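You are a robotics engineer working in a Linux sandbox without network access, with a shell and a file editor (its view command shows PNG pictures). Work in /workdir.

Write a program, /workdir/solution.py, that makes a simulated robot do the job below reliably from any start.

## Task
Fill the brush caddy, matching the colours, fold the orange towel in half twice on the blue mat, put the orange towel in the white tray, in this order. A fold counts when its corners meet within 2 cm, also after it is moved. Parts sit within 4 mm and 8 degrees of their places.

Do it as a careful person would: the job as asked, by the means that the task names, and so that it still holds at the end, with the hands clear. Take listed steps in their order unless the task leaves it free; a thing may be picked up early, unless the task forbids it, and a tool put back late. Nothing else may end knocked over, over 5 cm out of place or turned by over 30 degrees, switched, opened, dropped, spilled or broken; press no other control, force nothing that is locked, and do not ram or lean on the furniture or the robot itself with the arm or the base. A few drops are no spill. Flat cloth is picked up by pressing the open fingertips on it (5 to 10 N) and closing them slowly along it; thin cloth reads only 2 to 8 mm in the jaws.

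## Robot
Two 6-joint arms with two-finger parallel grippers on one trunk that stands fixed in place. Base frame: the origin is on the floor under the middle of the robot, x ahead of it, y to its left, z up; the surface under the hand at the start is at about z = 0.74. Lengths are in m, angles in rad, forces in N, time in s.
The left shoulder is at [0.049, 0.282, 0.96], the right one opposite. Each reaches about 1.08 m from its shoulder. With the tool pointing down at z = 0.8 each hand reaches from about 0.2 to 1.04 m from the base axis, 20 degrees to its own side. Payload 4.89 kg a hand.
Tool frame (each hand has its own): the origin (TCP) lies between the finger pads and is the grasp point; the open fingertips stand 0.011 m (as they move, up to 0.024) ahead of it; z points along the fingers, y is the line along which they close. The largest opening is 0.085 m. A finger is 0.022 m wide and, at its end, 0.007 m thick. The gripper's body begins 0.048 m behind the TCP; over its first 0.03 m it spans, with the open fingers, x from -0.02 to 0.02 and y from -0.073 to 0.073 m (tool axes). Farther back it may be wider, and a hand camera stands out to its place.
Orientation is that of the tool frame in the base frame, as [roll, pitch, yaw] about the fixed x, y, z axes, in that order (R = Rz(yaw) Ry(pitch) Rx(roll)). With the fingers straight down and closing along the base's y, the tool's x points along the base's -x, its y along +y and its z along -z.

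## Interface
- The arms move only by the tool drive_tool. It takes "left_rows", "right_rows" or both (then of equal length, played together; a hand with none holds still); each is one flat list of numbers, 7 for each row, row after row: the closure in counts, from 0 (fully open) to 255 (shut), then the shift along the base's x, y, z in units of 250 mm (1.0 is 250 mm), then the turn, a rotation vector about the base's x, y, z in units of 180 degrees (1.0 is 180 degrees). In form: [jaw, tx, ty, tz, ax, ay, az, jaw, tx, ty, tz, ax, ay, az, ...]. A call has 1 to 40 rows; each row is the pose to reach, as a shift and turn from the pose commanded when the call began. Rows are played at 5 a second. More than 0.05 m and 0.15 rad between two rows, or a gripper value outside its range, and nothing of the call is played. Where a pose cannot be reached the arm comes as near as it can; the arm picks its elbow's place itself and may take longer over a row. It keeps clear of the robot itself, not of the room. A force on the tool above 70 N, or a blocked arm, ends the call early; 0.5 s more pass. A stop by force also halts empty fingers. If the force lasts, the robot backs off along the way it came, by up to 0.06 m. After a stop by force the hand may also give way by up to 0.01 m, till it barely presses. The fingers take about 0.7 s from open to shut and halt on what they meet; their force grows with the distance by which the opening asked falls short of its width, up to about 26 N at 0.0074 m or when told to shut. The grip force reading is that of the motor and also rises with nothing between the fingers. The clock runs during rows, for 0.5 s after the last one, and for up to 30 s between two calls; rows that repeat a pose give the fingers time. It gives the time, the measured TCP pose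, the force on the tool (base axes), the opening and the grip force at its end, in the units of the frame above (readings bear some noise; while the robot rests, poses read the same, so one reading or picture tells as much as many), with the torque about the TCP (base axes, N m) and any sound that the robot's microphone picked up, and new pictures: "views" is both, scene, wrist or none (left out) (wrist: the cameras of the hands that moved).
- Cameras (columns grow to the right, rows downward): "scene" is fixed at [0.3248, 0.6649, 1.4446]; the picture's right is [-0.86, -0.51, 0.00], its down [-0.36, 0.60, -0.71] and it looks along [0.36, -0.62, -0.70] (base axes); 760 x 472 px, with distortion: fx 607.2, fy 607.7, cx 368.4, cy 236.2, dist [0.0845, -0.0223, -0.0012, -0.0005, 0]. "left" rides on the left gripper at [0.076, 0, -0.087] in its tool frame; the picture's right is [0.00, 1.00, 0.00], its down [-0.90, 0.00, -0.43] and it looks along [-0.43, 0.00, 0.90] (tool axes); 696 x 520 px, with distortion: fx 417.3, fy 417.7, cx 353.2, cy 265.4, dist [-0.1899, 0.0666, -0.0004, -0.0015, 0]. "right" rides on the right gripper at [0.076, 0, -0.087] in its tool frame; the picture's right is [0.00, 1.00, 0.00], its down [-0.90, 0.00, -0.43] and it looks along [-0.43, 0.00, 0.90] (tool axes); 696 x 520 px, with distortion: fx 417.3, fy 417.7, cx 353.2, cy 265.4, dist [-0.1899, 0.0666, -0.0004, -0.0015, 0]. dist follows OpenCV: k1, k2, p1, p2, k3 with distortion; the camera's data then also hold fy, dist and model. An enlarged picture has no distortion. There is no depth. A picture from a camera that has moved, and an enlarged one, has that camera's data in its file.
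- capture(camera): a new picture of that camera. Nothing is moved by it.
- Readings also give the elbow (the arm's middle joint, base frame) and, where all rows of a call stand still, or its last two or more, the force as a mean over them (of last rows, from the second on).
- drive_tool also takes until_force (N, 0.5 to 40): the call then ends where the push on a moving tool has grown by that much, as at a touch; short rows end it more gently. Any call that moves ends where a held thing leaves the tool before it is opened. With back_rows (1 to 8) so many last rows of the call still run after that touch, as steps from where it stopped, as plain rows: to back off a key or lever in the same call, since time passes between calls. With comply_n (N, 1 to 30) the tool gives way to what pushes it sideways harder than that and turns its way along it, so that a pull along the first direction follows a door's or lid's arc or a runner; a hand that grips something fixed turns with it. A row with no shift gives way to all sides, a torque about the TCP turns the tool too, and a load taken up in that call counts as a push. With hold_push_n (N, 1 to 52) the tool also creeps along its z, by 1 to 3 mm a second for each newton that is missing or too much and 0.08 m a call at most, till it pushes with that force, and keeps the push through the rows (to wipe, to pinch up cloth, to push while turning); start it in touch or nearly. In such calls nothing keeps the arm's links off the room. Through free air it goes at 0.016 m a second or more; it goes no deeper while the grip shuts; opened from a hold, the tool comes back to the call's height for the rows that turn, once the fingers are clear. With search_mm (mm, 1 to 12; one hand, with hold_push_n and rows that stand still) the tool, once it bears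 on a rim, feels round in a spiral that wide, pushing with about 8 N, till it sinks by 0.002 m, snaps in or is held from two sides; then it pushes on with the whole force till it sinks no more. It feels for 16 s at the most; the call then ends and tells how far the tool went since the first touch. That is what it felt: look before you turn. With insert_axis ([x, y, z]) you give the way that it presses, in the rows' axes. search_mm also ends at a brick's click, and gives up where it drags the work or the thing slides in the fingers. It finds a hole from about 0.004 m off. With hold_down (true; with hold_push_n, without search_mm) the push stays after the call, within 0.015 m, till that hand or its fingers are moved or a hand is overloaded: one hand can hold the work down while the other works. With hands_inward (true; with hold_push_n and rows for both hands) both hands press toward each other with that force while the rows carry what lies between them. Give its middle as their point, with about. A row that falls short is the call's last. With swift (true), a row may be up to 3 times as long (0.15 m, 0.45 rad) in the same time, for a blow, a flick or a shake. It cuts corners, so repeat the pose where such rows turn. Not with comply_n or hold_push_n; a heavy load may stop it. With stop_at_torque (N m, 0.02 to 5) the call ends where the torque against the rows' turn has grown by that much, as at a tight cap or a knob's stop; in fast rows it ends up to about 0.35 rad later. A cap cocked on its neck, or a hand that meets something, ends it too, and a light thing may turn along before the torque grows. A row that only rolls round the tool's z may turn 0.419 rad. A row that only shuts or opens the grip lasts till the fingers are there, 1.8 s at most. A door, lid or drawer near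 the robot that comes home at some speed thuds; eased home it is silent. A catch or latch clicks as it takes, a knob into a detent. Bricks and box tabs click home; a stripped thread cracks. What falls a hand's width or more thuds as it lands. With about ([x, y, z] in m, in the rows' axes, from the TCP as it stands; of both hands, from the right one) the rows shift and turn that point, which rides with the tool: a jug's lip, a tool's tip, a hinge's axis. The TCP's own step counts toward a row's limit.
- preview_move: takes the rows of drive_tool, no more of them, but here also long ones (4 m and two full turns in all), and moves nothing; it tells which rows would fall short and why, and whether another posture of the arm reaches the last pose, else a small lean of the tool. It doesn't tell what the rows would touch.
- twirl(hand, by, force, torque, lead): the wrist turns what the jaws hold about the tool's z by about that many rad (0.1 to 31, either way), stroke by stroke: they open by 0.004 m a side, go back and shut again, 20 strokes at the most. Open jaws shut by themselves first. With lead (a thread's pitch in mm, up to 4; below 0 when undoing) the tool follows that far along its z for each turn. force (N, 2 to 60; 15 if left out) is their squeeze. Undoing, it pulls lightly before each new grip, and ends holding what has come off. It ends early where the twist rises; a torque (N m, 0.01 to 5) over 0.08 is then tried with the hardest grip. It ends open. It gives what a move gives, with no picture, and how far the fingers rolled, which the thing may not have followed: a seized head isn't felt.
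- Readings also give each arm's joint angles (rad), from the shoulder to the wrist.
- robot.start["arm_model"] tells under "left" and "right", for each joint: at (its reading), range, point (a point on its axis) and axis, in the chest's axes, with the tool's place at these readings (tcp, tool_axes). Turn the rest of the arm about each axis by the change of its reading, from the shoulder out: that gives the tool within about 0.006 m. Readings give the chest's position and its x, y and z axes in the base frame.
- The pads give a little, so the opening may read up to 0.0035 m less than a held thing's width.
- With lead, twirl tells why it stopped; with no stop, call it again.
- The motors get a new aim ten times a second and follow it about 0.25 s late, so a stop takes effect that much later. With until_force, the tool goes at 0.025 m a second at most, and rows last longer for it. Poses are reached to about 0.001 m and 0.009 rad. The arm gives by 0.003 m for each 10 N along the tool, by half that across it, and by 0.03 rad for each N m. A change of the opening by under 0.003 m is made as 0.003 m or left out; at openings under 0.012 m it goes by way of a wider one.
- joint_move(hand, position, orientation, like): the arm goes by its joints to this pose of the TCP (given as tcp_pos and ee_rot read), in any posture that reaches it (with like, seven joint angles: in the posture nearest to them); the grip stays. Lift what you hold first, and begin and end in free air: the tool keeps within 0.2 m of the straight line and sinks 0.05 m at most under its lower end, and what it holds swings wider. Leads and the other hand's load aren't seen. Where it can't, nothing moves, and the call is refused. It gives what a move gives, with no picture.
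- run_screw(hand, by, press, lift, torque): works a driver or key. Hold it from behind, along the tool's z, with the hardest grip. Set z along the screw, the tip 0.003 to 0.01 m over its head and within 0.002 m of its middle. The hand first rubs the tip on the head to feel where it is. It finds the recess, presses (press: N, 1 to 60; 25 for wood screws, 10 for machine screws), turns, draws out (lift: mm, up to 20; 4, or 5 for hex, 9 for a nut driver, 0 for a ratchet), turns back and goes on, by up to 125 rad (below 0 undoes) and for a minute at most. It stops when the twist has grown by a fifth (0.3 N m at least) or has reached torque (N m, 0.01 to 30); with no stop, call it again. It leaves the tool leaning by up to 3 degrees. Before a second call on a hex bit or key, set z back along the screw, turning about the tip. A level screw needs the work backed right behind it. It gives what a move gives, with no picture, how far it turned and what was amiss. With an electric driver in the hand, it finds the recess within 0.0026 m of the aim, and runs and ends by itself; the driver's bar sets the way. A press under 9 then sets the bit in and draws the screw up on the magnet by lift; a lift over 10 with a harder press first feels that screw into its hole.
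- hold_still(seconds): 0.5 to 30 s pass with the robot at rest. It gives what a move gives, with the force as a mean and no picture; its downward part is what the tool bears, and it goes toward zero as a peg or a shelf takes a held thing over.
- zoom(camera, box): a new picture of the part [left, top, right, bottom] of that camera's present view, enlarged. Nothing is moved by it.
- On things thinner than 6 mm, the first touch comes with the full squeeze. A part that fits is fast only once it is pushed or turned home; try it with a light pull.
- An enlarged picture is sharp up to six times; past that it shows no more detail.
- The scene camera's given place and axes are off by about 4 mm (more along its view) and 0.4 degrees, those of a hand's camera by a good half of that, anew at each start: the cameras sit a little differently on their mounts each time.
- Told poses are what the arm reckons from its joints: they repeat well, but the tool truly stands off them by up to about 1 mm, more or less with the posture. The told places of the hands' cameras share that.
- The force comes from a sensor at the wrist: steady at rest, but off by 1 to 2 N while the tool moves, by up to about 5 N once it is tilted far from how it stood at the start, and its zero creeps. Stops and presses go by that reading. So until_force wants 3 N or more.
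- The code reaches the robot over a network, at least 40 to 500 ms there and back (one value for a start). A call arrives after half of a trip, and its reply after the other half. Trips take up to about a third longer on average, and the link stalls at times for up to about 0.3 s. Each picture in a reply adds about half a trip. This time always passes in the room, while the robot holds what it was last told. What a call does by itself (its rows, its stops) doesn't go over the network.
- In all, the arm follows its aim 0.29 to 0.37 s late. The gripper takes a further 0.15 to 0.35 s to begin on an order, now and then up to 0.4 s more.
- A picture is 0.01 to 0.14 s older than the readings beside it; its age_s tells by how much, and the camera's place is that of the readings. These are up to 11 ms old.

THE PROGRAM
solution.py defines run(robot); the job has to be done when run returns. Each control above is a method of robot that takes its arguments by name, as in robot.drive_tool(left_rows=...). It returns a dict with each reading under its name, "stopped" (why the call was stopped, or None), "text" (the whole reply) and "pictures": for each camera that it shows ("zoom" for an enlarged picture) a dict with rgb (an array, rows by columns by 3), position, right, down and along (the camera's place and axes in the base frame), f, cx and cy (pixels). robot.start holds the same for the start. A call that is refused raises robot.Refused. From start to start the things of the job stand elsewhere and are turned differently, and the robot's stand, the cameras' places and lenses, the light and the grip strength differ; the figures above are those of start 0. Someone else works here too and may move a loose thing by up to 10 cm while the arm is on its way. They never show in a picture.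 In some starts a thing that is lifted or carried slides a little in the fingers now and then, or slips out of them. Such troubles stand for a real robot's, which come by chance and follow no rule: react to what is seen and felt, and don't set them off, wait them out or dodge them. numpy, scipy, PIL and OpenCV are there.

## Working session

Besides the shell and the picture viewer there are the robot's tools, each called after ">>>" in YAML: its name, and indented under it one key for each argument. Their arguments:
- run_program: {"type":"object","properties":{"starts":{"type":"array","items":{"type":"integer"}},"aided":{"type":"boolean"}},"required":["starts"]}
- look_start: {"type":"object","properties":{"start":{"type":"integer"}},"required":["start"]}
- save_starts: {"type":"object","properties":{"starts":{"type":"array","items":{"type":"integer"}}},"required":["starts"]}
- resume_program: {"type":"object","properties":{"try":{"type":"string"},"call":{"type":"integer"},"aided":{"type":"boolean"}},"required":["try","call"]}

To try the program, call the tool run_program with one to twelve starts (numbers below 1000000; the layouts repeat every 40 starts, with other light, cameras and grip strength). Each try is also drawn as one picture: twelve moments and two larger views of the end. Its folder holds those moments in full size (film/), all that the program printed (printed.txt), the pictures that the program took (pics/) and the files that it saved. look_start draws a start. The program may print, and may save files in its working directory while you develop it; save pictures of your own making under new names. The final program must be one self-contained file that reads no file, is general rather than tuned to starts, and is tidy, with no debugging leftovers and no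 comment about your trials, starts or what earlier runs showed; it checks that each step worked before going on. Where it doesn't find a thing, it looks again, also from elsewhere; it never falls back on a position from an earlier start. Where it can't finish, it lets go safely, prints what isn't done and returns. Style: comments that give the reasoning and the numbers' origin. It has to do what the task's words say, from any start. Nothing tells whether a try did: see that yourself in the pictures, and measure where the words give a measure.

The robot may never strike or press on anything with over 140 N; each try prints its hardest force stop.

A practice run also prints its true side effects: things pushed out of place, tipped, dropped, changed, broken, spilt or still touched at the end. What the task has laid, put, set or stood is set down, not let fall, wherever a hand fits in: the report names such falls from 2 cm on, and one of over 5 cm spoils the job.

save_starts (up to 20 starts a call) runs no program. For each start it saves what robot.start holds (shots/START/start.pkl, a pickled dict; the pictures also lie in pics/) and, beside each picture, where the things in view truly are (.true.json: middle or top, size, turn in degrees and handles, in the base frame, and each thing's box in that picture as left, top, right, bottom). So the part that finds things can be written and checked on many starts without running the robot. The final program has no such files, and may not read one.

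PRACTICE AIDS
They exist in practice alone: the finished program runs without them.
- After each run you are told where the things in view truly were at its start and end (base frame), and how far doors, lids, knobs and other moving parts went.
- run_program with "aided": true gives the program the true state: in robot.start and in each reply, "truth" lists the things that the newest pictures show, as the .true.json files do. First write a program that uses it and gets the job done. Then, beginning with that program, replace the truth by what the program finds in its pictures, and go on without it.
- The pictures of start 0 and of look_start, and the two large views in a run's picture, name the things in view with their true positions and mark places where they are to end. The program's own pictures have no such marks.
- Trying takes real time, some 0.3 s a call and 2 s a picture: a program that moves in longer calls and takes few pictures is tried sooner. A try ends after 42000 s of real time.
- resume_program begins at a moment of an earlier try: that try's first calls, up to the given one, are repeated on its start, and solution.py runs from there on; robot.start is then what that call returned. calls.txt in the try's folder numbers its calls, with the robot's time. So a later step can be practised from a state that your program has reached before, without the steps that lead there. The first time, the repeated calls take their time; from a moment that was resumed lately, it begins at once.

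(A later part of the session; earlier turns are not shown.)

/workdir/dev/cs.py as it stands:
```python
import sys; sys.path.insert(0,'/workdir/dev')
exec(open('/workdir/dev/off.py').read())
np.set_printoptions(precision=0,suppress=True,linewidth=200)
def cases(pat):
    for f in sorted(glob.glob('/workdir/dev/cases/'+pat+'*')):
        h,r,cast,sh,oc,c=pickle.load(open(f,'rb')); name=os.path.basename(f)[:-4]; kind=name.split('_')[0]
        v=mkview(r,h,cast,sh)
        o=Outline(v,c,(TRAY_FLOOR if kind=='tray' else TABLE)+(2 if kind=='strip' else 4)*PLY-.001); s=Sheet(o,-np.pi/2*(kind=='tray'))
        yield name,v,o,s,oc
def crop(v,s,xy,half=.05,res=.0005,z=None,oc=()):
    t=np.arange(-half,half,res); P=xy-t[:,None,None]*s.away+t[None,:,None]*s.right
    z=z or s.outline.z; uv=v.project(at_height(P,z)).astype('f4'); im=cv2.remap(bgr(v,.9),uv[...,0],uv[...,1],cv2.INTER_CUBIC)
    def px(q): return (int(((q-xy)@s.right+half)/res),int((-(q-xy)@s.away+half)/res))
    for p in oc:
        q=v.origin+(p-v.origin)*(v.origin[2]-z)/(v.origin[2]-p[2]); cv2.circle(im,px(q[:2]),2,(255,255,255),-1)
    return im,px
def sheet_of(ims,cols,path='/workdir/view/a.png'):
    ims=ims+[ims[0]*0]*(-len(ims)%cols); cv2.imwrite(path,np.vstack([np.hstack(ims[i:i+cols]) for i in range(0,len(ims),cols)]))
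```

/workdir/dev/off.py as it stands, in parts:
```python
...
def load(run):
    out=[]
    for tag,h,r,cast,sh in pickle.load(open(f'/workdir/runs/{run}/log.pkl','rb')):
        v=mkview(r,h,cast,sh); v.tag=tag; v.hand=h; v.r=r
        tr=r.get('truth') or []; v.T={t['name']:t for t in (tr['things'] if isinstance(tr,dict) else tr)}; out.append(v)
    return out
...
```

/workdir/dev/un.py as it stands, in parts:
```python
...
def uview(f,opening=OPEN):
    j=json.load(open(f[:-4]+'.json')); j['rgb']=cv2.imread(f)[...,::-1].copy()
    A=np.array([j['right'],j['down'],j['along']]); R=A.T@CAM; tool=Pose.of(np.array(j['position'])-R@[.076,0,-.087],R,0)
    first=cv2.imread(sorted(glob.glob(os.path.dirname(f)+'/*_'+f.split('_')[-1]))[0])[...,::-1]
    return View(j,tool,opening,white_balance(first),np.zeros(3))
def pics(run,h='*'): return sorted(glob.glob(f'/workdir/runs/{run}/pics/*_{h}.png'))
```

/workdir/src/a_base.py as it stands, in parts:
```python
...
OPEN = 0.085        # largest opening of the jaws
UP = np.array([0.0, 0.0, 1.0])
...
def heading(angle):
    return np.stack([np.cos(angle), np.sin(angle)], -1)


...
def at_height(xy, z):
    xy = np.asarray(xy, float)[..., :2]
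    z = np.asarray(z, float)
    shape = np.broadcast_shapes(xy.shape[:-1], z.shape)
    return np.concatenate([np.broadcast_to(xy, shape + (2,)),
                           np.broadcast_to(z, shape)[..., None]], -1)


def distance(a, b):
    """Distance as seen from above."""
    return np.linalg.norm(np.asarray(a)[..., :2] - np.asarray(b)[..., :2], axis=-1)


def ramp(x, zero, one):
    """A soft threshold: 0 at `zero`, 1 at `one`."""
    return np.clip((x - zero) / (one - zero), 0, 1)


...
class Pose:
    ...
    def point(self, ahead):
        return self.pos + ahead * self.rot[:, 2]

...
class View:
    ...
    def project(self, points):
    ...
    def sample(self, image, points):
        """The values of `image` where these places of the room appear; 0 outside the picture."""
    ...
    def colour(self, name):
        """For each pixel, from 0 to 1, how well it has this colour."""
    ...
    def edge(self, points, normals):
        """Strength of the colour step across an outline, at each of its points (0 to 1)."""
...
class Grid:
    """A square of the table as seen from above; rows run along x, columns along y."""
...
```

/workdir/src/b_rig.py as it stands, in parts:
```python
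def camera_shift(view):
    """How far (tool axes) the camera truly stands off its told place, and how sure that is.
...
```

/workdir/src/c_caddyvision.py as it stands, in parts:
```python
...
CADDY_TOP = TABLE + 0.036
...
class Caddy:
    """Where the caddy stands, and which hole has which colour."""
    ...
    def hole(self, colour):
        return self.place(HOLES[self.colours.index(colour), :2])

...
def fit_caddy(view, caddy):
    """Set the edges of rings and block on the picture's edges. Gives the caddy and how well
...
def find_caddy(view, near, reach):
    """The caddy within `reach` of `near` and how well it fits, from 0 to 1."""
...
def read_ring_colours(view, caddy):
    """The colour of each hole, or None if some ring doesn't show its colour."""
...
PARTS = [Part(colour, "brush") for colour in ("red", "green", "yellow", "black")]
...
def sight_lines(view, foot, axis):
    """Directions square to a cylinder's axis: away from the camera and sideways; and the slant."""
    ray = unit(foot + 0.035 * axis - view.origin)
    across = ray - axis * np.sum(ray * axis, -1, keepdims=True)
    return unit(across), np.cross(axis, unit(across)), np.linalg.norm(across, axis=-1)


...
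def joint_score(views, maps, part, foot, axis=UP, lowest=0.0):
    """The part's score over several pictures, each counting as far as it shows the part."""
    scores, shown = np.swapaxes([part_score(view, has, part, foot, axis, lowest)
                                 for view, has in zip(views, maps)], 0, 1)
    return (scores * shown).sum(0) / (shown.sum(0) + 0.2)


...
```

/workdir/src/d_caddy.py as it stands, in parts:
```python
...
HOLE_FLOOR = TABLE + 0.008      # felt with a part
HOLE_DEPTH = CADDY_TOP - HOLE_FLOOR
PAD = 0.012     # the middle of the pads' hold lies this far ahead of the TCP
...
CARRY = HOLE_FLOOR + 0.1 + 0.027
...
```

View /workdir/runs/093_start407/film.png

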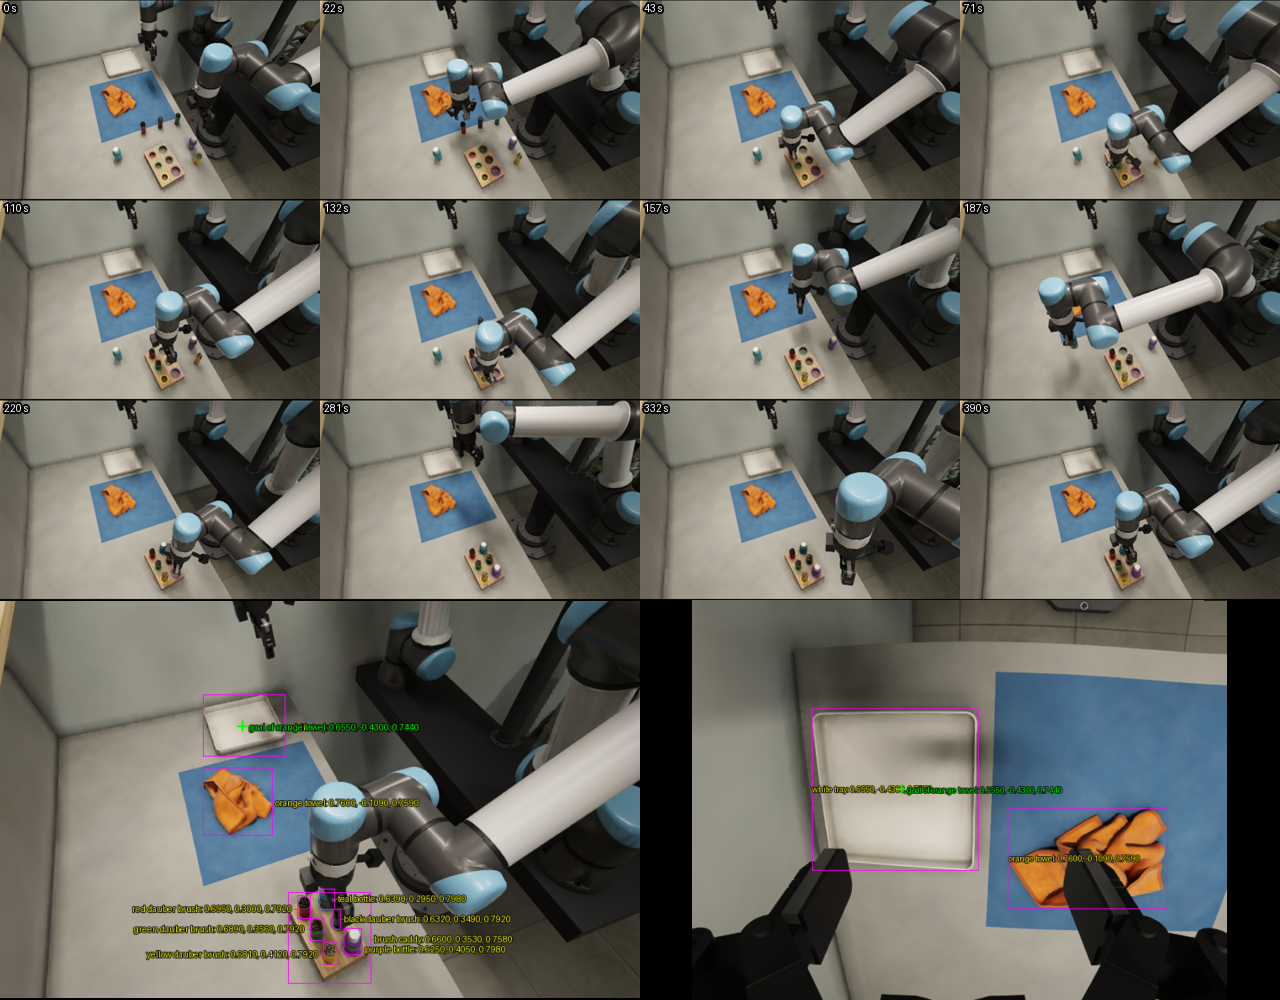

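```bash
cd /workdir && cat dev/off.py; echo ------; cat dev/s79.py; echo ------; cat dev/ed.py; echo -----; cat dev/mont.py; echo -----; cat dev/hooks.py; echo ----; cat dev/tail5.py; grep -l shows_in_hole dev/*.py; grep -l "lowest=" dev/*.py; cat runs/093_start407/pics/046_left.json; head -40 runs/093_start407/calls.txt
```

```text
import sys,glob,pickle,json,time
sys.path.insert(0,'/workdir/dev')
from geo import truth,start
from mont import mont
import os
for f in sorted(glob.glob('/workdir/src/*.py')): exec(compile(open(f).read(),f,'exec'))
np.set_printoptions(precision=4,suppress=True,linewidth=200)
def mkview(reply,h,cast=None,shift=np.zeros(3)):
    p=reply['pictures'][h]
    if p['rgb'].ndim<3: p=dict(p,rgb=cv2.imdecode(p['rgb'],1))
    tool=Pose.of(reply[h+'_tcp_pos'],Rotation.from_euler('xyz',reply[h+'_ee_rot']).as_matrix(),0)
    return View(p,tool,reply[h+'_grip_width'],white_balance(p['rgb']) if cast is None else cast,shift)
def bgr(v,g=1.): return (np.clip(v.rgb[...,::-1]/255,0,1)**g*255).astype(np.uint8).copy()
def calview(reply,h,cast=None):
    v=mkview(reply,h,cast); sh,sure=camera_shift(v); v=mkview(reply,h,cast,sh); v.sh=sh; v.sure=sure; return v
def tname(p): return p.name.replace('brush','dauber brush')
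def load(run):
    out=[]
    for tag,h,r,cast,sh in pickle.load(open(f'/workdir/runs/{run}/log.pkl','rb')):
        v=mkview(r,h,cast,sh); v.tag=tag; v.hand=h; v.r=r
        tr=r.get('truth') or []; v.T={t['name']:t for t in (tr['things'] if isinstance(tr,dict) else tr)}; out.append(v)
    return out
def shade(v,g=.8):
    im=bgr(v,g); im[v.free<.5]=im[v.free<.5]//2+np.array([40,0,40],np.uint8); return im
def top(v,c,half,res,z=TABLE+.005,g=.8):
    G=Grid(np.array(c),half,res); uv=v.project(at_height(G.xy,z)).astype('f4')
    return cv2.remap(bgr(v,g),uv[...,0],uv[...,1],cv2.INTER_CUBIC),G
def gpx(G,xy): return tuple(map(int,((np.array(xy[:2])-G.xy[0,0])/G.step)[::-1].round()))
def annot(v,c=None,half=.18,res=.001,cands=True):
    T=v.T.get('orange towel'); c=T['centre'] if c is None else c
    im,G=top(v,c,half,res)
    if T:
        for i,p in enumerate(T['own_corners']):
            p=np.array(p); q=v.origin+(p-v.origin)*(v.origin[2]-.745)/(v.origin[2]-p[2])
            cv2.putText(im,str(i),gpx(G,q),0,.5,(255,255,255)); cv2.circle(im,gpx(G,q),2,(255,255,255),-1)
    if cands:
        try:
            for k in Outline(v,np.array(c[:2])).corners():
                for l,n in zip(k.legs,k.lengths): cv2.line(im,gpx(G,k.xy),gpx(G,k.xy+l*n),(0,255,0) if k.score>.2 else (0,0,255),1)
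                cv2.putText(im,'%.2f'%k.score,gpx(G,k.xy-unit(k.legs[0]+k.legs[1])*.02+[0,-.012]),0,.4,(0,255,255))
        except Failed: pass
    return im
def moves(run): return pickle.load(open(f'/workdir/runs/{run}/moves.pkl','rb'))
------
exec(open('/workdir/dev/un.py').read())
ims=[]
for run in sys.argv[1:]:
    for f in pics(run,'right'):
        j=json.load(open(f[:-4]+'.json'))
        if not(.34<j['position'][2]-.74<.37): continue
        im=cv2.imread(f); l=np.log(im+8.); m=np.uint8(l[...,2]-l[...,0]>.7); n,lab,st,_=cv2.connectedComponentsWithStats(m)
        x,y,w,hh,a=st[1+st[1:,4].argmax()]
        if w<1.5*hh: continue
        c=cv2.getRectSubPix(im,(440,260),(float(x+w/2),float(y+hh/2)))[::-1,::-1].copy(); cv2.putText(c,run[-3:]+' '+os.path.basename(f),(2,12),0,.45,(255,255,255)); ims.append(c)
sheet_of(ims,3)
------
class F:
    def __init__(s,p): s.p=p; s.s=open(p).read()
    def rep(s,a,b):
        assert a in s.s,a
        s.s=s.s.replace(a,b)
    def between(s,a,b,new):
        i=s.s.index(a); j=s.s.index(b,i) if b else len(s.s); s.s=s.s[:i]+new+s.s[j:]
    def __enter__(s): return s
    def __exit__(s,t,*a):
        if not t: open(s.p,'w').write(s.s)
-----
import sys, cv2, numpy as np
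def mont(paths, cols, out, scale=1.0, labels=None):
    ims=[]
    for i,p in enumerate(paths):
        im=cv2.imread(p) if isinstance(p,str) else p.copy()
        im=cv2.resize(im,None,fx=scale,fy=scale,interpolation=cv2.INTER_AREA)
        lab=labels[i] if labels else (p[-28:] if isinstance(p,str) else str(i))
        cv2.putText(im,lab,(4,14),0,0.45,(0,255,255),1)
        ims.append(im)
    h=max(i.shape[0] for i in ims); w=max(i.shape[1] for i in ims)
    rows=(len(ims)+cols-1)//cols
    M=np.zeros((rows*h,cols*w,3),np.uint8)
    for k,im in enumerate(ims):
        M[(k//cols)*h:(k//cols)*h+im.shape[0],(k%cols)*w:(k%cols)*w+im.shape[1]]=im
    cv2.imwrite(out,M)
if __name__=='__main__':
    mont(sys.argv[4:],int(sys.argv[2]),sys.argv[1],float(sys.argv[3]))
-----


import pickle, traceback
np.set_printoptions(precision=3, suppress=True, linewidth=200)
LOG=[]; MOVES=[]; LIMIT=99
def _wrap():
    ov=Rig.view; om=Rig.move
    def tag(): return '/'.join(f.name for f in traceback.extract_stack()[-6:-2] if f.name not in ('run','_run_code','<module>','look','go','together','<dictcomp>','<listcomp>'))
    def view(s,h):
        v=ov(s,h); r=s.reading
        if h in (r.get('pictures') or {}) and not (LOG and LOG[-1][1]==h and LOG[-1][2]['time_s']==r['time_s']):
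            LOG.append((tag(),h,{k:(x if k!='pictures' else {h:dict(x[h],rgb=cv2.imencode('.jpg',x[h]['rgb'],[cv2.IMWRITE_JPEG_QUALITY,97,cv2.IMWRITE_JPEG_SAMPLING_FACTOR,cv2.IMWRITE_JPEG_SAMPLING_FACTOR_444])[1])}) for k,x in r.items() if k!='text'},s.cast[h],s.shift[h]))
        return v
    def move(s,paths,*a,**k):
        out=om(s,paths,*a,**k)
        MOVES.append((tag(),{h:p[-1][0] and p[-1][0].pos for h,p in paths.items()},{k:x for k,x in s.reading.items() if k not in('pictures',)}))
        return out
    Rig.view=view; Rig.move=move
_wrap()
def truth_of(rig,name,r=None):
    tr=(r or rig.reading).get('truth') or []
    for t in (tr['things'] if isinstance(tr,dict) else tr):
        if t['name']==name.replace('brush','dauber brush') or t['name']==name: return t
def save():
    pickle.dump(LOG,open('log.pkl','wb')); pickle.dump(MOVES,open('moves.pkl','wb'))
def towel_job(robot):
    rig=Rig(robot); r=robot.capture(camera='scene')
    c=truth_of(rig,'brush caddy',r); mat=np.array(truth_of(rig,'blue mat',r)['top'][:2])
    return TowelJob(rig,mat,Caddy(c['centre'][:2],np.radians(c['yaw'])))
def own(rig): return np.array(truth_of(rig,'orange towel')['own_corners'])
def resumed(robot,folds):
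    st=dict(robot.start)
    st['arm_model']={h:{'point':[[.06,SIGN[h]*.42,0]]} for h in HANDS}
    st['pictures']={h:robot.capture(camera=h)['pictures'][h] for h in HANDS}
    robot.start=st
    job=towel_job(robot); job.folds=folds; job.rig.far_limit=job.mat[0]+.16; job.rig.right_limit=job.mat[1]-.3
    job.middle=np.array(truth_of(job.rig,'orange towel',robot.capture(camera='right'))['centre'][:2])
    return job
def describe(job):
    t=truth_of(job.rig,'orange towel')
    if not t: return 'unseen'
    oc=np.array(t['own_corners'])[:,:2]; P=lambda v:'(%d,%d)'%tuple((v*1000).round())
    if job.folds==1:
        z=np.array(t['own_corners'])[:,2]; o=np.argsort(-oc[:,1]); L=sorted(o[:2],key=lambda i:z[i]); R=sorted(o[2:],key=lambda i:z[i])
        return 'f1 '+P(oc[L[1]]-oc[L[0]])+P(oc[R[1]]-oc[R[0]])
    if job.folds==2:
        d=oc-oc.mean(0)
        if job.carried: d=left_of(d)
        return 'f2 %s max %.0f'%(''.join(map(P,d)),1000*distance(oc[:,None],oc[None]).max())
    return 'open %s'%t['lies_open']
def report(job):
    o=job.survey(); h=Sheet(o)
    print('t%.0f %s | %.0fx%.0f %.2f'%(job.rig.reading['time_s'],describe(job),h.depth*1000,h.width*1000,h.fill)); return h
SHOTS=[]
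def observe(job,xy,frm,far=.26,tilt=1.15):
    """left camera looks at xy from level direction frm"""
    rig=job.rig; d=-unit(frm); yaw=wrap(bearing(d)); lean=tilt-.1
    p=Pose([0,0,0],yaw,lean*d); look=p.rot@np.array([-.1,0,.995]); cam=at_height(xy,TABLE+.03)-far*look
    # camera is below the tool when it leans away from it: keep it off the table
    p=Pose(cam-p.rot@np.array([.076,0,-.087]),yaw,lean*d)
    rig.go('left',p.shifted(.12*UP),p,opening=OPEN,roughly=True); job.obs=at_height(xy,TABLE+.03)
def shot(job,label,at=None,half=.075):
    rig=job.rig; pic=rig.robot.capture(camera='left')['pictures']['left']
    v=View(pic,rig.pose('left'),OPEN,np.ones(3),np.zeros(3)); at=job.obs if at is None else at
    c=v.project(at); r=half*417/np.linalg.norm(at-v.origin)
    im=np.ascontiguousarray(rig.robot.zoom(camera='left',box=[int(c[0]-r),int(max(c[1]-.8*r,0)),int(c[0]+r),int(min(c[1]+.8*r,519))])['pictures']['zoom']['rgb'][...,::-1])
    im=cv2.resize(im[::-1,::-1].copy(),(400,320),interpolation=cv2.INTER_CUBIC); cv2.putText(im,label,(4,16),0,.5,(255,255,255)); SHOTS.append(im)
    ims=SHOTS+[im*0]*(-len(SHOTS)%4)
    cv2.imwrite('shots.png',np.vstack([np.hstack(ims[i:i+4]) for i in range(0,len(ims),4)]))
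import os
def variant():
    """next free ticket; shared between resumed runs"""
    for k in range(200):
        try: os.close(os.open('/workdir/dev/tick/%d'%k,os.O_CREAT|os.O_EXCL)); return k
        except FileExistsError: pass
def frame(job,sheet):
    oc=own(job.rig)[:,:2]; oc=oc-oc.mean(0); return 1000*np.stack([oc@sheet.away,-oc@sheet.right],1)
----
_sv=TowelJob.survey; N=[0]; LIMIT=30
def sv(s):
    o=_sv(s); h=Sheet(o,-np.pi/2*s.carried); N[0]+=1
    d=describe(s) if s.folds<2 else 'f2'
    print('t%.0f %s'%(s.rig.reading['time_s'],d)+('' if s.folds and h.has_size(s.folds) else ' %.0fx%.0f %.2f'%(h.depth*1000,h.width*1000,h.fill)),end=' | ')
    if N[0]>LIMIT: raise KeyboardInterrupt
    return o
TowelJob.survey=sv
_pc=TowelJob.packet_corners
def pc(s,h):
    e=np.array(_pc(s,h)); oc=np.array(truth_of(s.rig,'orange towel',LOG[-1][2])['own_corners']); t=(oc[:,2]-.5*distance(oc,e[0])).argmax()
    nb=sorted([(t+1)%4,(t-1)%4],key=lambda i:-oc[i,2]); oc=oc[[t,nb[0],(t+2)%4,nb[1]],:2]; M=1e3*np.array([h.away,h.right]).T
    P=lambda a:' '.join('%d,%d'%tuple(v) for v in ((a[1:]-a[0])@M).round())
    print('%s true %s max %.0f est %s max %.0f'%('TRAY' if s.carried else 'mat',P(oc),1e3*spatial.distance.pdist(oc).max(),P(e),1e3*spatial.distance.pdist(e).max()),end=' | ')
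    return e
TowelJob.packet_corners=pc
def nm(s,c):
    oc=own(s.rig); return '%d%s'%(distance(oc,c.xy).argmin(),'' if distance(oc,c.xy).min()<.012 else '?')
_sp=TowelJob.spread
def sp(s,hold,first,aside):
    print('spread',*[nm(s,c) if isinstance(c,Corner) else 'X' for c in hold.corners.values()],'far' if hold.far else '',end=' '); return _sp(s,hold,first,aside)
TowelJob.spread=sp
_sh=TowelJob.shove
def sh(s,o,shift):
    print('shove',np.round(shift,2),end=' '); return _sh(s,o,shift)
TowelJob.shove=sh
_ho=TowelJob.hang_out
def ho(s,o,c=None):
    print('hang',c and nm(s,c),end=' '); return _ho(s,o,c)
TowelJob.hang_out=ho
_pl=TowelJob.peel
def pl(s,h,p,u):
    r=_pl(s,h,p,u); print('peel%d%s'%(u,'+' if r else '-'),end=' '); return r
TowelJob.peel=pl
_run=run
def run(robot):
    try: _run(robot)
    except KeyboardInterrupt: print('limit')
    finally: save()
dev/s2.py
{"position": [0.4474, 0.541, 1.1933], "right": [0.4754, 0.8798, 0.0038], "down": [0.8264, -0.4481, 0.3409], "along": [0.3016, -0.159, -0.9401], "f": 417.3, "cx": 353.2, "cy": 265.4, "fy": 417.7, "dist": [-0.1899, 0.0666, -0.0004, -0.0015, 0], "model": "radial", "age_s": 0.029}1 2.0 s drive_tool
2 4.2 s drive_tool
3 7.0 s drive_tool
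4 9.4 s drive_tool
5 15.9 s drive_tool
6 21.9 s drive_tool
7 24.6 s drive_tool
8 26.3 s drive_tool
9 29.5 s drive_tool
10 31.6 s drive_tool
11 33.4 s drive_tool
12 35.1 s drive_tool
13 36.5 s drive_tool
14 37.8 s drive_tool
15 43.2 s drive_tool
16 44.8 s drive_tool
17 46.3 s drive_tool
18 47.5 s drive_tool
19 50.7 s drive_tool
20 53.5 s drive_tool
21 55.2 s drive_tool
22 58.6 s drive_tool
23 60.5 s drive_tool
24 62.5 s drive_tool
25 64.6 s drive_tool
26 66.1 s drive_tool
27 67.3 s drive_tool
28 71.0 s drive_tool
29 90.1 s drive_tool
30 92.1 s drive_tool
31 93.6 s drive_tool
32 94.8 s drive_tool
33 98.9 s drive_tool
34 101.7 s drive_tool
35 104.1 s drive_tool
36 110.0 s drive_tool
37 117.3 s drive_tool
38 120.1 s drive_tool
39 121.7 s drive_tool
40 125.1 s drive_tool
```

```bash
cd /workdir && cat dev/un.py; P=runs/093_start407/pics; python3 dev/mont.py view/a.png 3 0.75 $P/043_left.png $P/044_left.png $P/046_left.png $P/047_left.png $P/048_left.png $P/117_left.png $P/118_left.png $P/119_left.png $P/035_left.png
```

```text
exec(open('/workdir/dev/cs.py').read())
CAM=np.array([[0,1,0],[-.9026,0,-.4305],[-.4305,0,.9026]])
def uview(f,opening=OPEN):
    j=json.load(open(f[:-4]+'.json')); j['rgb']=cv2.imread(f)[...,::-1].copy()
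    A=np.array([j['right'],j['down'],j['along']]); R=A.T@CAM; tool=Pose.of(np.array(j['position'])-R@[.076,0,-.087],R,0)
    first=cv2.imread(sorted(glob.glob(os.path.dirname(f)+'/*_'+f.split('_')[-1]))[0])[...,::-1]
    return View(j,tool,opening,white_balance(first),np.zeros(3))
def pics(run,h='*'): return sorted(glob.glob(f'/workdir/runs/{run}/pics/*_{h}.png'))
```

View /workdir/view/a.png

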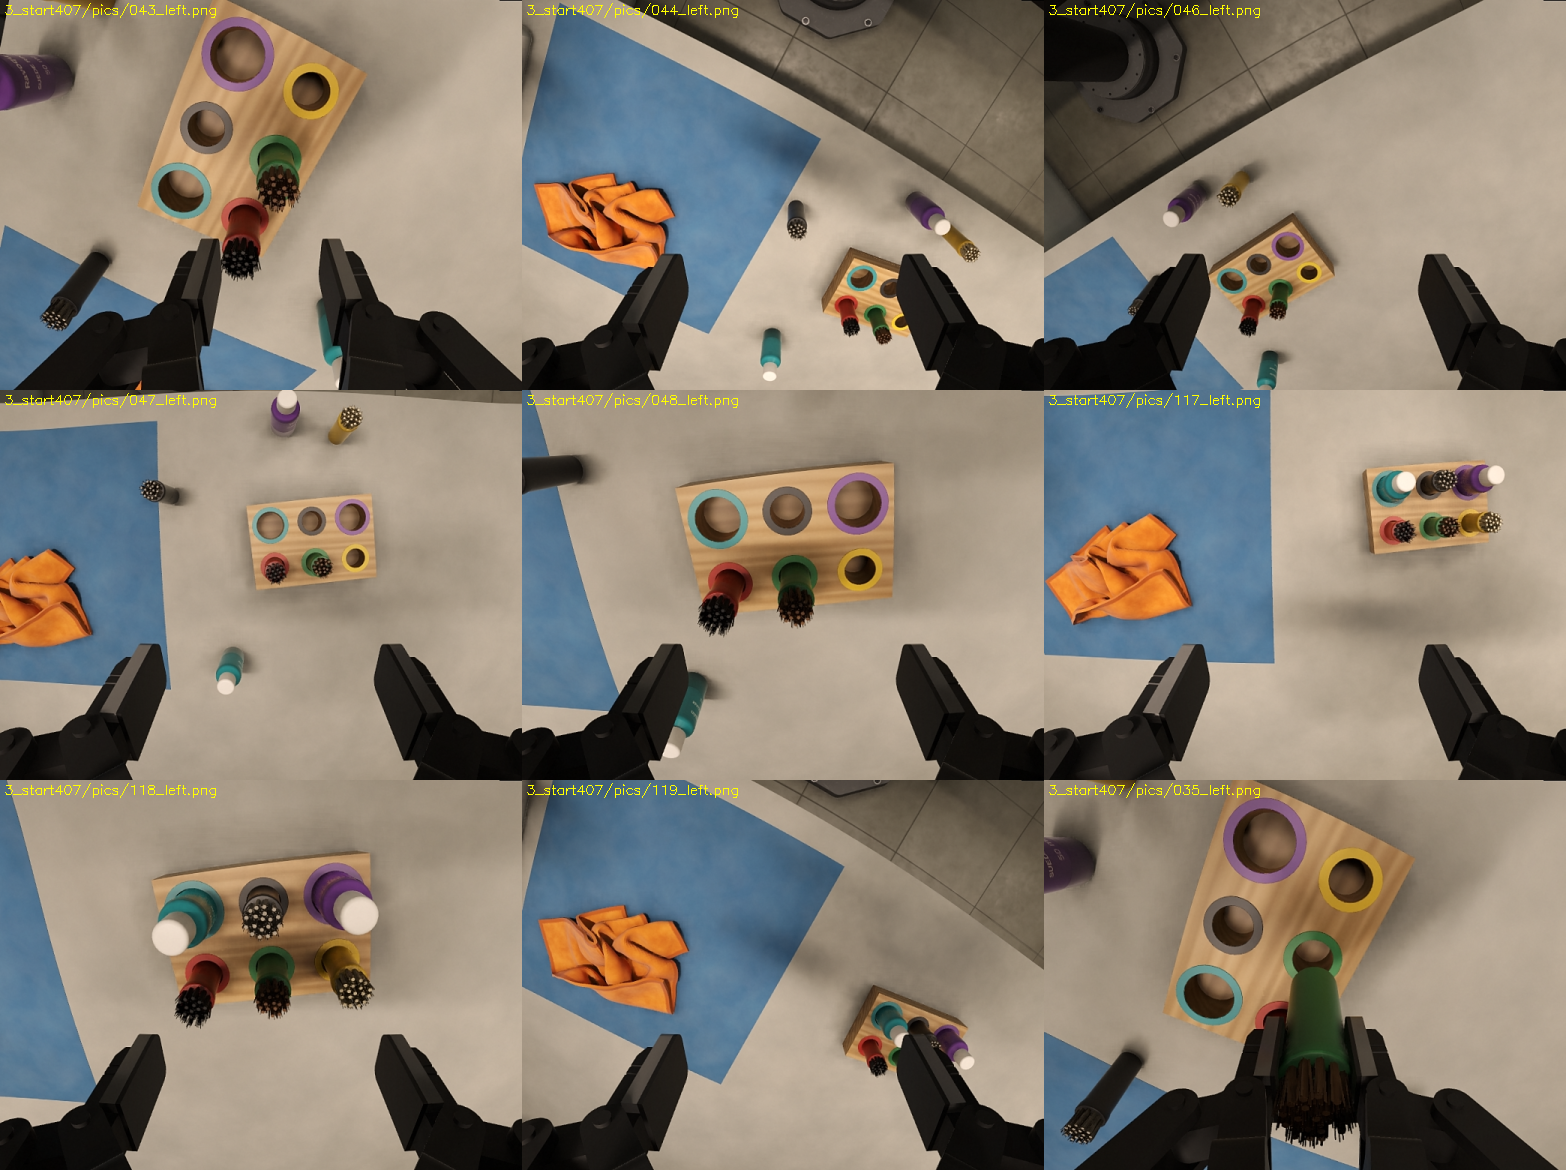

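```bash
cd /workdir && cat dev/cs.py | head -20; cat > dev/s80.py <<'E'
exec(open('/workdir/dev/un.py').read())
run='093_start407'; P=pics(run,'left')
sh,sure=camera_shift(uview(P[1])); print(sh,sure)
def V(n):
    v=uview(f'/workdir/runs/{run}/pics/{n:03d}_left.png'); v.origin=v.origin+v.tool.rot@sh; return v
c=Caddy([.660,.353],np.radians(97),['red','green','yellow','teal','black','purple'])
c,fit=fit_caddy(V(48),c); print(c.xy,fit)
for ns in [(44,46,47),(48,),(114,116,117),(118,),(119,121,122),(124,126,127),(129,131,132)]:
    vs=[V(n) for n in ns]; out=[]
    for p in PARTS:
        col='dark' if p.colour=='black' else p.colour
        out.append(joint_score(vs,[v.colour(col)*v.free for v in vs],p,at_height(c.hole(p.colour),HOLE_FLOOR),lowest=HOLE_DEPTH))
    print(ns,np.round(out,2))
    for v in vs:
        foot=at_height(c.hole('green'),HOLE_FLOOR); a,s,sl=sight_lines(v,foot,UP)
        pts=np.array([foot-.012*a+t*UP for t in np.linspace(.034,.064,4)])
        print('   slant %.2f hue'%sl,v.sample(v.hue,pts).round(),'sat',v.sample(v.sat,pts).round(2))
E
python3 dev/s80.py
```

```text
import sys; sys.path.insert(0,'/workdir/dev')
exec(open('/workdir/dev/off.py').read())
np.set_printoptions(precision=0,suppress=True,linewidth=200)
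def cases(pat):
    for f in sorted(glob.glob('/workdir/dev/cases/'+pat+'*')):
        h,r,cast,sh,oc,c=pickle.load(open(f,'rb')); name=os.path.basename(f)[:-4]; kind=name.split('_')[0]
        v=mkview(r,h,cast,sh)
        o=Outline(v,c,(TRAY_FLOOR if kind=='tray' else TABLE)+(2 if kind=='strip' else 4)*PLY-.001); s=Sheet(o,-np.pi/2*(kind=='tray'))
        yield name,v,o,s,oc
def crop(v,s,xy,half=.05,res=.0005,z=None,oc=()):
    t=np.arange(-half,half,res); P=xy-t[:,None,None]*s.away+t[None,:,None]*s.right
    z=z or s.outline.z; uv=v.project(at_height(P,z)).astype('f4'); im=cv2.remap(bgr(v,.9),uv[...,0],uv[...,1],cv2.INTER_CUBIC)
    def px(q): return (int(((q-xy)@s.right+half)/res),int((-(q-xy)@s.away+half)/res))
    for p in oc:
        q=v.origin+(p-v.origin)*(v.origin[2]-z)/(v.origin[2]-p[2]); cv2.circle(im,px(q[:2]),2,(255,255,255),-1)
    return im,px
def sheet_of(ims,cols,path='/workdir/view/a.png'):
    ims=ims+[ims[0]*0]*(-len(ims)%cols); cv2.imwrite(path,np.vstack([np.hstack(ims[i:i+cols]) for i in range(0,len(ims),cols)]))
[ 0. -0.  0.] 0.823998
[1. 0.] 0.5262908
(44, 46, 47) [ 1.  0. -0.  0.  0. -0.]
   slant 0.69 hue [123. 103.  93.  99.] sat [1. 0. 0. 0.]
   slant 0.60 hue [ 95.  97.  96. 101.] sat [1. 0. 1. 1.]
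   slant 0.20 hue [ 95.  90.  90. 103.] sat [1. 0. 0. 0.]
(48,) [ 0. -0. -0.  0. -0. -0.]
   slant 0.41 hue [103.  99.  88.  94.] sat [1. 1. 0. 0.]
(114, 116, 117) [ 0. -0.  0.  1.  0.  0.]
   slant 0.74 hue [342. 284. 313. 297.] sat [0. 0. 0. 0.]
   slant 0.46 hue [ 95.  89.  86. 102.] sat [0. 0. 0. 0.]
   slant 0.38 hue [96. 87. 88. 96.] sat [0. 0. 0. 0.]
(118,) [ 0. -0. -0.  0.  0.  1.]
   slant 0.41 hue [101.  95.  84. 100.] sat [1. 1. 0. 1.]
(119, 121, 122) [ 1. -0.  0.  1.  1.  0.]
   slant 0.64 hue [117. 127. 235. 219.] sat [1. 0. 0. 0.]
   slant 0.53 hue [106.  93.  85.  98.] sat [1. 1. 0. 1.]
   slant 0.16 hue [ 99.  97.  99. 109.] sat [0. 0. 0. 0.]
(124, 126, 127) [ 1. -0.  0.  1.  1.  0.]
   slant 0.73 hue [215. 166.  89. 100.] sat [0. 0. 0. 0.]
   slant 0.58 hue [89. 88. 88. 95.] sat [1. 1. 1. 1.]
   slant 0.31 hue [101.  95.  87.  96.] sat [1. 0. 0. 0.]
(129, 131, 132) [ 1. -0.  0.  1.  0.  0.]
   slant 0.70 hue [236. 231. 258. 219.] sat [0. 0. 0. 0.]
   slant 0.42 hue [ 91.  90.  85. 100.] sat [0. 0. 0. 0.]
   slant 0.34 hue [101.  92.  80.  95.] sat [0. 0. 0. 0.]
```

```bash
cd /workdir && nproc && cat > dev/s81.py <<'E'
# collect close views of the caddy with known filling
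exec(open('/workdir/dev/un.py').read())
from multiprocessing import Pool
cv2.setNumThreads(1)
COL=['red','green','yellow','teal','black','purple']
def one(d):
    run=os.path.basename(d); txt=open(d+'/printed.txt').read()
    if any(w in txt for w in ('brush','bottle','left the tool','caddy has')): return []
    P=pics(run,'left')
    if len(P)<35: return []
    sh,_=max((camera_shift(uview(f)) for f in P[:3]),key=lambda a:a[1])
    def V(f,o):
        v=uview(f,o); v.origin=v.origin+v.tool.rot@sh; return v
    v=V(P[4],OPEN); c,_=find_caddy(v,v.tool.pos[:2],.05); c.colours=read_ring_colours(v,c)
    if not c.colours: return []
    out=[(P[4],OPEN,sh,c.xy,c.yaw,c.colours,0)]; n=0
    for f in P[5:45]:
        v=V(f,.045)
        if abs(v.tool.pos[2]-CARRY-.04)<.002 and n<6 and distance(v.tool.pos,c.hole(PARTS[n].colour))<.01:
            n+=1; c2,fit=fit_caddy(v,c); out.append((f,.045,sh,c2.xy,c2.yaw,c.colours,n))
    return out if n==6 else []
D=sorted(glob.glob('/workdir/runs/070_*')+glob.glob('/workdir/runs/089_*')+glob.glob('/workdir/runs/09[1-3]_*'))
with Pool(4) as p: R=sum(p.map(one,D),[])
print(len(R),{tuple(r[5]) for r in R}); pickle.dump(R,open('/workdir/dev/close.pkl','wb'))
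E
time python3 dev/s81.py
```

```text
2
287 {('red', 'green', 'yellow', 'teal', 'black', 'purple')}
real	0m59.812s
user	1m54.184s
sys	0m1.610s
```

```bash
cd /workdir && cat > dev/s82.py <<'E'
exec(open('/workdir/dev/un.py').read())
np.set_printoptions(precision=2)
R=pickle.load(open('/workdir/dev/close.pkl','rb')); out={}
for f,o,sh,xy,yaw,cols,n in R:
    v=uview(f,o); v.origin=v.origin+v.tool.rot@sh; c=Caddy(xy,yaw,cols)
    for k,p in enumerate(PARTS):
        foot=at_height(c.hole(p.colour),HOLE_FLOOR)
        col='dark' if p.colour=='black' else p.colour
        s=joint_score([v],[v.colour(col)*v.free],p,foot,lowest=HOLE_DEPTH)
        g=Grid(foot,.006,.0008).xy.reshape(-1,2); pts=at_height(g,HOLE_FLOOR+p.height-.003)
        fr=v.sample(v.free,pts).mean()
        busy=np.mean([v.edge(pts,a).mean() for a in np.eye(3)[:2]])
        wood=v.sample(v.colour('wood'),at_height(g,CADDY_TOP)).mean()
        own=v.sample(v.colour(col),at_height(g,CADDY_TOP)).mean()
        dark=v.sample(v.colour('dark'),at_height(g,HOLE_FLOOR+p.height-.008)).mean()
        if fr>.95: out.setdefault((p.colour,k<n),[]).append((s,busy,wood,own,dark))
for k in sorted(out):
    a=np.array(out[k]); print(k,len(a),*[f'{nm} {np.percentile(a[:,i],[0,5,50,95,100])}' for i,nm in enumerate(['score','busy','wood','own','dark'])],sep='\n    ')
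E
time python3 dev/s82.py
```

```text
('black', False)
    122
    score [-0.01  0.    0.25  0.62  0.66]
    busy [0.02 0.07 0.15 0.27 0.3 ]
    wood [0.3  0.58 0.88 0.99 1.  ]
    own [0.   0.   0.33 0.95 0.99]
    dark [0.   0.   0.02 0.27 0.31]
('black', True)
    82
    score [-0.06  0.16  0.45  0.71  0.75]
    busy [0.4  0.41 0.47 0.54 0.56]
    wood [0.01 0.05 0.39 0.86 1.  ]
    own [0.35 0.38 0.69 0.98 1.  ]
    dark [0.44 0.54 0.75 0.97 0.99]
('green', False)
    69
    score [-0.55 -0.54 -0.19 -0.03 -0.01]
    busy [0.07 0.07 0.15 0.22 0.28]
    wood [0.54 0.65 0.93 1.   1.  ]
    own [0. 0. 0. 0. 0.]
    dark [0.   0.   0.01 0.09 0.14]
('green', True)
    201
    score [-0.18 -0.12  0.09  0.37  0.48]
    busy [0.28 0.4  0.49 0.55 0.58]
    wood [0.   0.   0.01 0.33 0.47]
    own [0.   0.   0.19 0.63 0.9 ]
    dark [0.38 0.55 0.74 1.   1.  ]
('purple', False)
    155
    score [-0.44 -0.17 -0.16 -0.01  0.11]
    busy [0.01 0.01 0.09 0.22 0.29]
    wood [0.31 0.38 0.92 1.   1.  ]
    own [0. 0. 0. 0. 0.]
    dark [0.   0.   0.   0.15 0.42]
('purple', True)
    41
    score [0.2  0.28 0.43 0.61 0.62]
    busy [0.02 0.03 0.09 0.13 0.14]
    wood [0.   0.   0.   0.01 0.05]
    own [0.6  0.71 0.85 0.96 0.97]
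    dark [0.   0.   0.   0.07 0.28]
('red', False)
    41
    score [-0.54 -0.46 -0.21  0.02  0.03]
    busy [0.04 0.05 0.14 0.25 0.26]
    wood [0.32 0.42 0.87 1.   1.  ]
    own [0.   0.   0.   0.   0.02]
    dark [0.   0.   0.   0.12 0.19]
('red', True)
    138
    score [0.19 0.3  0.46 0.63 0.65]
    busy [0.24 0.34 0.44 0.55 0.57]
    wood [0.   0.   0.   0.03 0.1 ]
    own [0.05 0.41 0.77 1.   1.  ]
    dark [0.67 0.75 0.99 1.   1.  ]
('teal', False)
    160
    score [-0.45 -0.2  -0.17  0.04  0.18]
    busy [0.01 0.01 0.07 0.23 0.27]
    wood [0.22 0.54 0.9  1.   1.  ]
    own [0. 0. 0. 0. 0.]
    dark [0.   0.   0.   0.11 0.4 ]
('teal', True)
    66
    score [0.24 0.31 0.5  0.67 0.67]
    busy [0.01 0.01 0.04 0.13 0.14]
    wood [0. 0. 0. 0. 0.]
    own [0.03 0.74 0.88 0.99 1.  ]
    dark [0.   0.   0.   0.   0.23]
('yellow', False)
    101
    score [-0.6  -0.56 -0.07  0.12  0.18]
    busy [0.01 0.02 0.1  0.23 0.28]
    wood [0.31 0.64 0.92 1.   1.  ]
    own [0.   0.   0.   0.   0.01]
    dark [0.   0.   0.   0.08 0.4 ]
('yellow', True)
    109
    score [-0.13 -0.03  0.28  0.52  0.59]
    busy [0.39 0.43 0.49 0.56 0.58]
    wood [0.23 0.33 0.75 0.97 1.  ]
    own [0.   0.04 0.62 0.98 1.  ]
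    dark [0.02 0.06 0.33 0.84 0.93]
real	0m32.727s
user	0m32.568s
sys	0m0.321s
```

```bash
cd /workdir && cat > dev/s82.py <<'E'
exec(open('/workdir/dev/un.py').read())
np.set_printoptions(precision=2)
R=pickle.load(open('/workdir/dev/close.pkl','rb')); out={}
for f,o,sh,xy,yaw,cols,n in R:
    v=uview(f,o); v.origin=v.origin+v.tool.rot@sh; c=Caddy(xy,yaw,cols); D=v.colour('dark')
    for k,p in enumerate(PARTS):
        foot=at_height(c.hole(p.colour),HOLE_FLOOR)
        g=Grid(foot,.006,.001).xy.reshape(-1,2)
        if p.clear:
            pts=at_height(g,CADDY_TOP+.01); m=v.sample(v.colour(p.colour),pts); F=[m.mean(),np.median(m),0]
        else:
            pts=at_height(g,HOLE_FLOOR+p.height-.005)
            e=np.max([v.edge(pts,a) for a in np.eye(3)[:2]],0); d=v.sample(D,pts)
            F=[np.median(e),np.maximum(ramp(e,.25,.5),d).mean(),np.median(np.maximum(e,d))]
        if v.sample(v.free,pts).mean()>.95: out.setdefault((p.colour,k<n),[]).append(F+[f])
for k in sorted(out):
    a=np.array([r[:3] for r in out[k]]); print(k,len(a),*[f'{np.percentile(a[:,i],[0,5,50,95,100])}' for i in range(3)],out[k][(a[:,1]*(-1 if k[1] else 1)).argmax()][3][14:])
E
time python3 dev/s82.py
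```

```text
('black', False) 122 [0.03 0.06 0.15 0.35 0.38] [0.   0.   0.18 0.49 0.59] [0.03 0.06 0.15 0.4  0.49] 093_start403/pics/025_left.png
('black', True) 82 [0.51 0.54 0.62 0.7  0.73] [0.89 0.96 0.98 1.   1.  ] [0.76 0.78 1.   1.   1.  ] 070_start200/pics/109_left.png
('green', False) 69 [0.1  0.11 0.17 0.26 0.33] [0.   0.   0.14 0.41 0.44] [0.1  0.11 0.17 0.31 0.35] 089_start289/pics/024_left.png
('green', True) 201 [0.32 0.52 0.63 0.72 0.74] [0.83 0.92 0.98 1.   1.  ] [0.65 0.77 0.99 1.   1.  ] 092_start353/pics/092_left.png
('purple', False) 196 [0.   0.   0.   0.   0.06] [0. 0. 0. 0. 0.] [0. 0. 0. 0. 0.] 070_start200/pics/006_left.png
('purple', True) 41 [0.39 0.64 0.79 0.94 0.96] [0. 1. 1. 1. 1.] [0. 0. 0. 0. 0.] 070_start200/pics/109_left.png
('red', False) 41 [0.04 0.04 0.15 0.28 0.35] [0.01 0.01 0.14 0.41 0.48] [0.04 0.04 0.15 0.36 0.4 ] 070_start200/pics/006_left.png
('red', True) 140 [0.3  0.41 0.57 0.7  0.72] [0.94 0.96 1.   1.   1.  ] [0.9  0.99 1.   1.   1.  ] 089_start289/pics/041_left.png
('teal', False) 183 [0.   0.   0.   0.   0.05] [0. 0. 0. 0. 0.] [0. 0. 0. 0. 0.] 070_start200/pics/006_left.png
('teal', True) 68 [0.41 0.64 0.82 0.96 1.  ] [0.13 1.   1.   1.   1.  ] [0. 0. 0. 0. 0.] 070_start219/pics/108_left.png
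('yellow', False) 102 [0.01 0.03 0.1  0.25 0.35] [0.   0.   0.04 0.38 0.57] [0.01 0.03 0.1  0.29 0.56] 091_start334/pics/041_left.png
('yellow', True) 109 [0.49 0.55 0.64 0.71 0.74] [0.82 0.85 0.94 0.98 0.99] [0.57 0.61 0.73 1.   1.  ] 070_start219/pics/075_left.png
real	0m14.595s
user	0m14.579s
sys	0m0.273s
```

```bash
cd /workdir && cat > dev/s83.py <<'E'
import glob,os,numpy as np
for d in sorted(glob.glob('/workdir/runs/070_*')+glob.glob('/workdir/runs/089_*')+glob.glob('/workdir/runs/09[1-9]_*')):
    L=[l.split() for l in open(d+'/calls.txt')]; t=np.array([float(l[1]) for l in L]); dt=np.diff(t)
    print(os.path.basename(d),[(i+2,round(x,1)) for i,x in enumerate(dt[:88]) if x>7.6 and i>5],end='; ')
E
python3 dev/s83.py; echo; sed -n 1,36p runs/093_start412/calls.txt | tr '\n' ';'; ls runs/093_start412/pics | grep png | head -20 | tr '\n' ' '
cat > dev/s84.py <<'E'
exec(open('/workdir/dev/un.py').read())
np.set_printoptions(precision=4)
ims=[]
for a in sys.argv[1:]:
    run,n,k=a.split(':'); P=pics(run,'left'); p=PARTS[int(k)]
    sh,_=max((camera_shift(uview(f)) for f in P[:3]),key=lambda a:a[1])
    v=uview(P[int(n)],2*p.radius); v.origin=v.origin+v.tool.rot@sh
    foot=v.tool.point(PAD)-p.grip*UP; print(a,P[int(n)][-12:],foot,v.tool.yaw,v.tool.lean,sh)
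    im=cv2.resize(bgr(v,.7),None,fx=2,fy=2,interpolation=cv2.INTER_CUBIC)
    for t in (0,p.body):
        for q in v.project(foot+t*UP+at_height(p.radius*heading(np.linspace(0,6.28,40)),0)): cv2.circle(im,tuple((2*q+.5).round().astype(int)),1,(255,255,255),-1)
    ims.append(im[300:1040,500:920])
sheet_of(ims,4)
E
python3 dev/s84.py 093_start407:7:0 093_start407:8:0 093_start407:12:1 093_start407:13:1 093_start412:7:0 093_start412:8:0 093_start400:8:0 093_start400:13:1
```

```text
070_start200 [(55, np.float64(19.4))]; 070_start203 []; 070_start205 []; 070_start211 [(55, np.float64(17.4))]; 070_start216 []; 070_start218 []; 070_start219 []; 070_start221 []; 070_start222 []; 070_start231 []; 089_start280 []; 089_start283 []; 089_start286 []; 089_start289 []; 089_start292 []; 089_start295 []; 089_start298 []; 089_start302 []; 089_start306 []; 089_start311 []; 091_start321 [(70, np.float64(8.8))]; 091_start322 []; 091_start327 [(40, np.float64(19.2))]; 091_start328 []; 091_start330 []; 091_start333 []; 091_start334 []; 091_start336 []; 091_start337 []; 091_start340 []; 091_start343 [(44, np.float64(8.3))]; 091_start345 []; 092_start347 []; 092_start348 []; 092_start349 []; 092_start350 []; 092_start352 []; 092_start353 []; 092_start354 []; 092_start355 []; 092_start356 []; 092_start357 [(16, np.float64(19.0))]; 092_start368 []; 092_start383 []; 093_start400 []; 093_start401 []; 093_start402 []; 093_start403 []; 093_start404 []; 093_start405 []; 093_start406 []; 093_start407 [(29, np.float64(19.1))]; 093_start409 []; 093_start410 []; 093_start411 []; 093_start412 [(16, np.float64(19.0))]; 
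1 1.7 s drive_tool;2 4.4 s drive_tool;3 7.2 s drive_tool;4 9.8 s drive_tool;5 16.0 s drive_tool;6 21.2 s drive_tool;7 24.0 s drive_tool;8 25.8 s drive_tool;9 29.1 s drive_tool;10 30.7 s drive_tool;11 32.6 s drive_tool;12 35.3 s drive_tool;13 36.8 s drive_tool;14 38.1 s drive_tool;15 41.8 s drive_tool;16 60.8 s drive_tool;17 62.8 s drive_tool;18 64.4 s drive_tool;19 65.5 s drive_tool;20 69.4 s drive_tool;21 72.2 s drive_tool;22 74.8 s drive_tool;23 80.5 s drive_tool;24 85.6 s drive_tool;25 88.4 s drive_tool;26 90.1 s drive_tool;27 93.4 s drive_tool;28 95.2 s drive_tool;29 97.1 s drive_tool;30 98.9 s drive_tool;31 100.4 s drive_tool;32 101.7 s drive_tool;33 107.3 s drive_tool;34 108.9 s drive_tool;35 110.4 s drive_tool;36 111.6 s drive_tool;000_left.png 000_right.png 000_scene.png 001_right.png 002_left.png 003_left.png 005_left.png 006_left.png 008_left.png 010_left.png 016_left.png 018_left.png 026_left.png 027_left.png 029_left.png 030_left.png 032_left.png 034_left.png 036_left.png 042_left.png 093_start407:7:0 016_left.png [0.6943 0.2945 0.8747] -0.1931005422312868 [ 0. -0.] [ 0.0015 -0.0022  0.0033]
093_start407:8:0 018_left.png [0.6948 0.2943 0.8154] -0.19361406709768358 [ 0.0091 -0.007 ] [ 0.0015 -0.0022  0.0033]
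093_start407:12:1 033_left.png [0.6871 0.3493 0.8743] -1.0088723954238525 [0.0056 0.001 ] [ 0.0015 -0.0022  0.0033]
093_start407:13:1 035_left.png [0.6868 0.3482 0.8158] -1.016776306747174 [0. 0.] [ 0.0015 -0.0022  0.0033]
093_start412:7:0 016_left.png [0.8334 0.251  0.8748] -0.2139322676023343 [ 0.0092 -0.0063] [ 0.0008  0.0004 -0.0033]
093_start412:8:0 018_left.png [0.8323 0.252  0.815 ] -0.2134191378237973 [ 0. -0.] [ 0.0008  0.0004 -0.0033]
093_start400:8:0 018_left.png [0.6407 0.1192 0.8154] -0.47362089073459224 [ 0. -0.] [-0.0004 -0.      0.0024]
093_start400:13:1 035_left.png [0.6961 0.1227 0.8154] -0.3354389559344737 [-0.0063 -0.0075] [-0.0004 -0.      0.0024]
```

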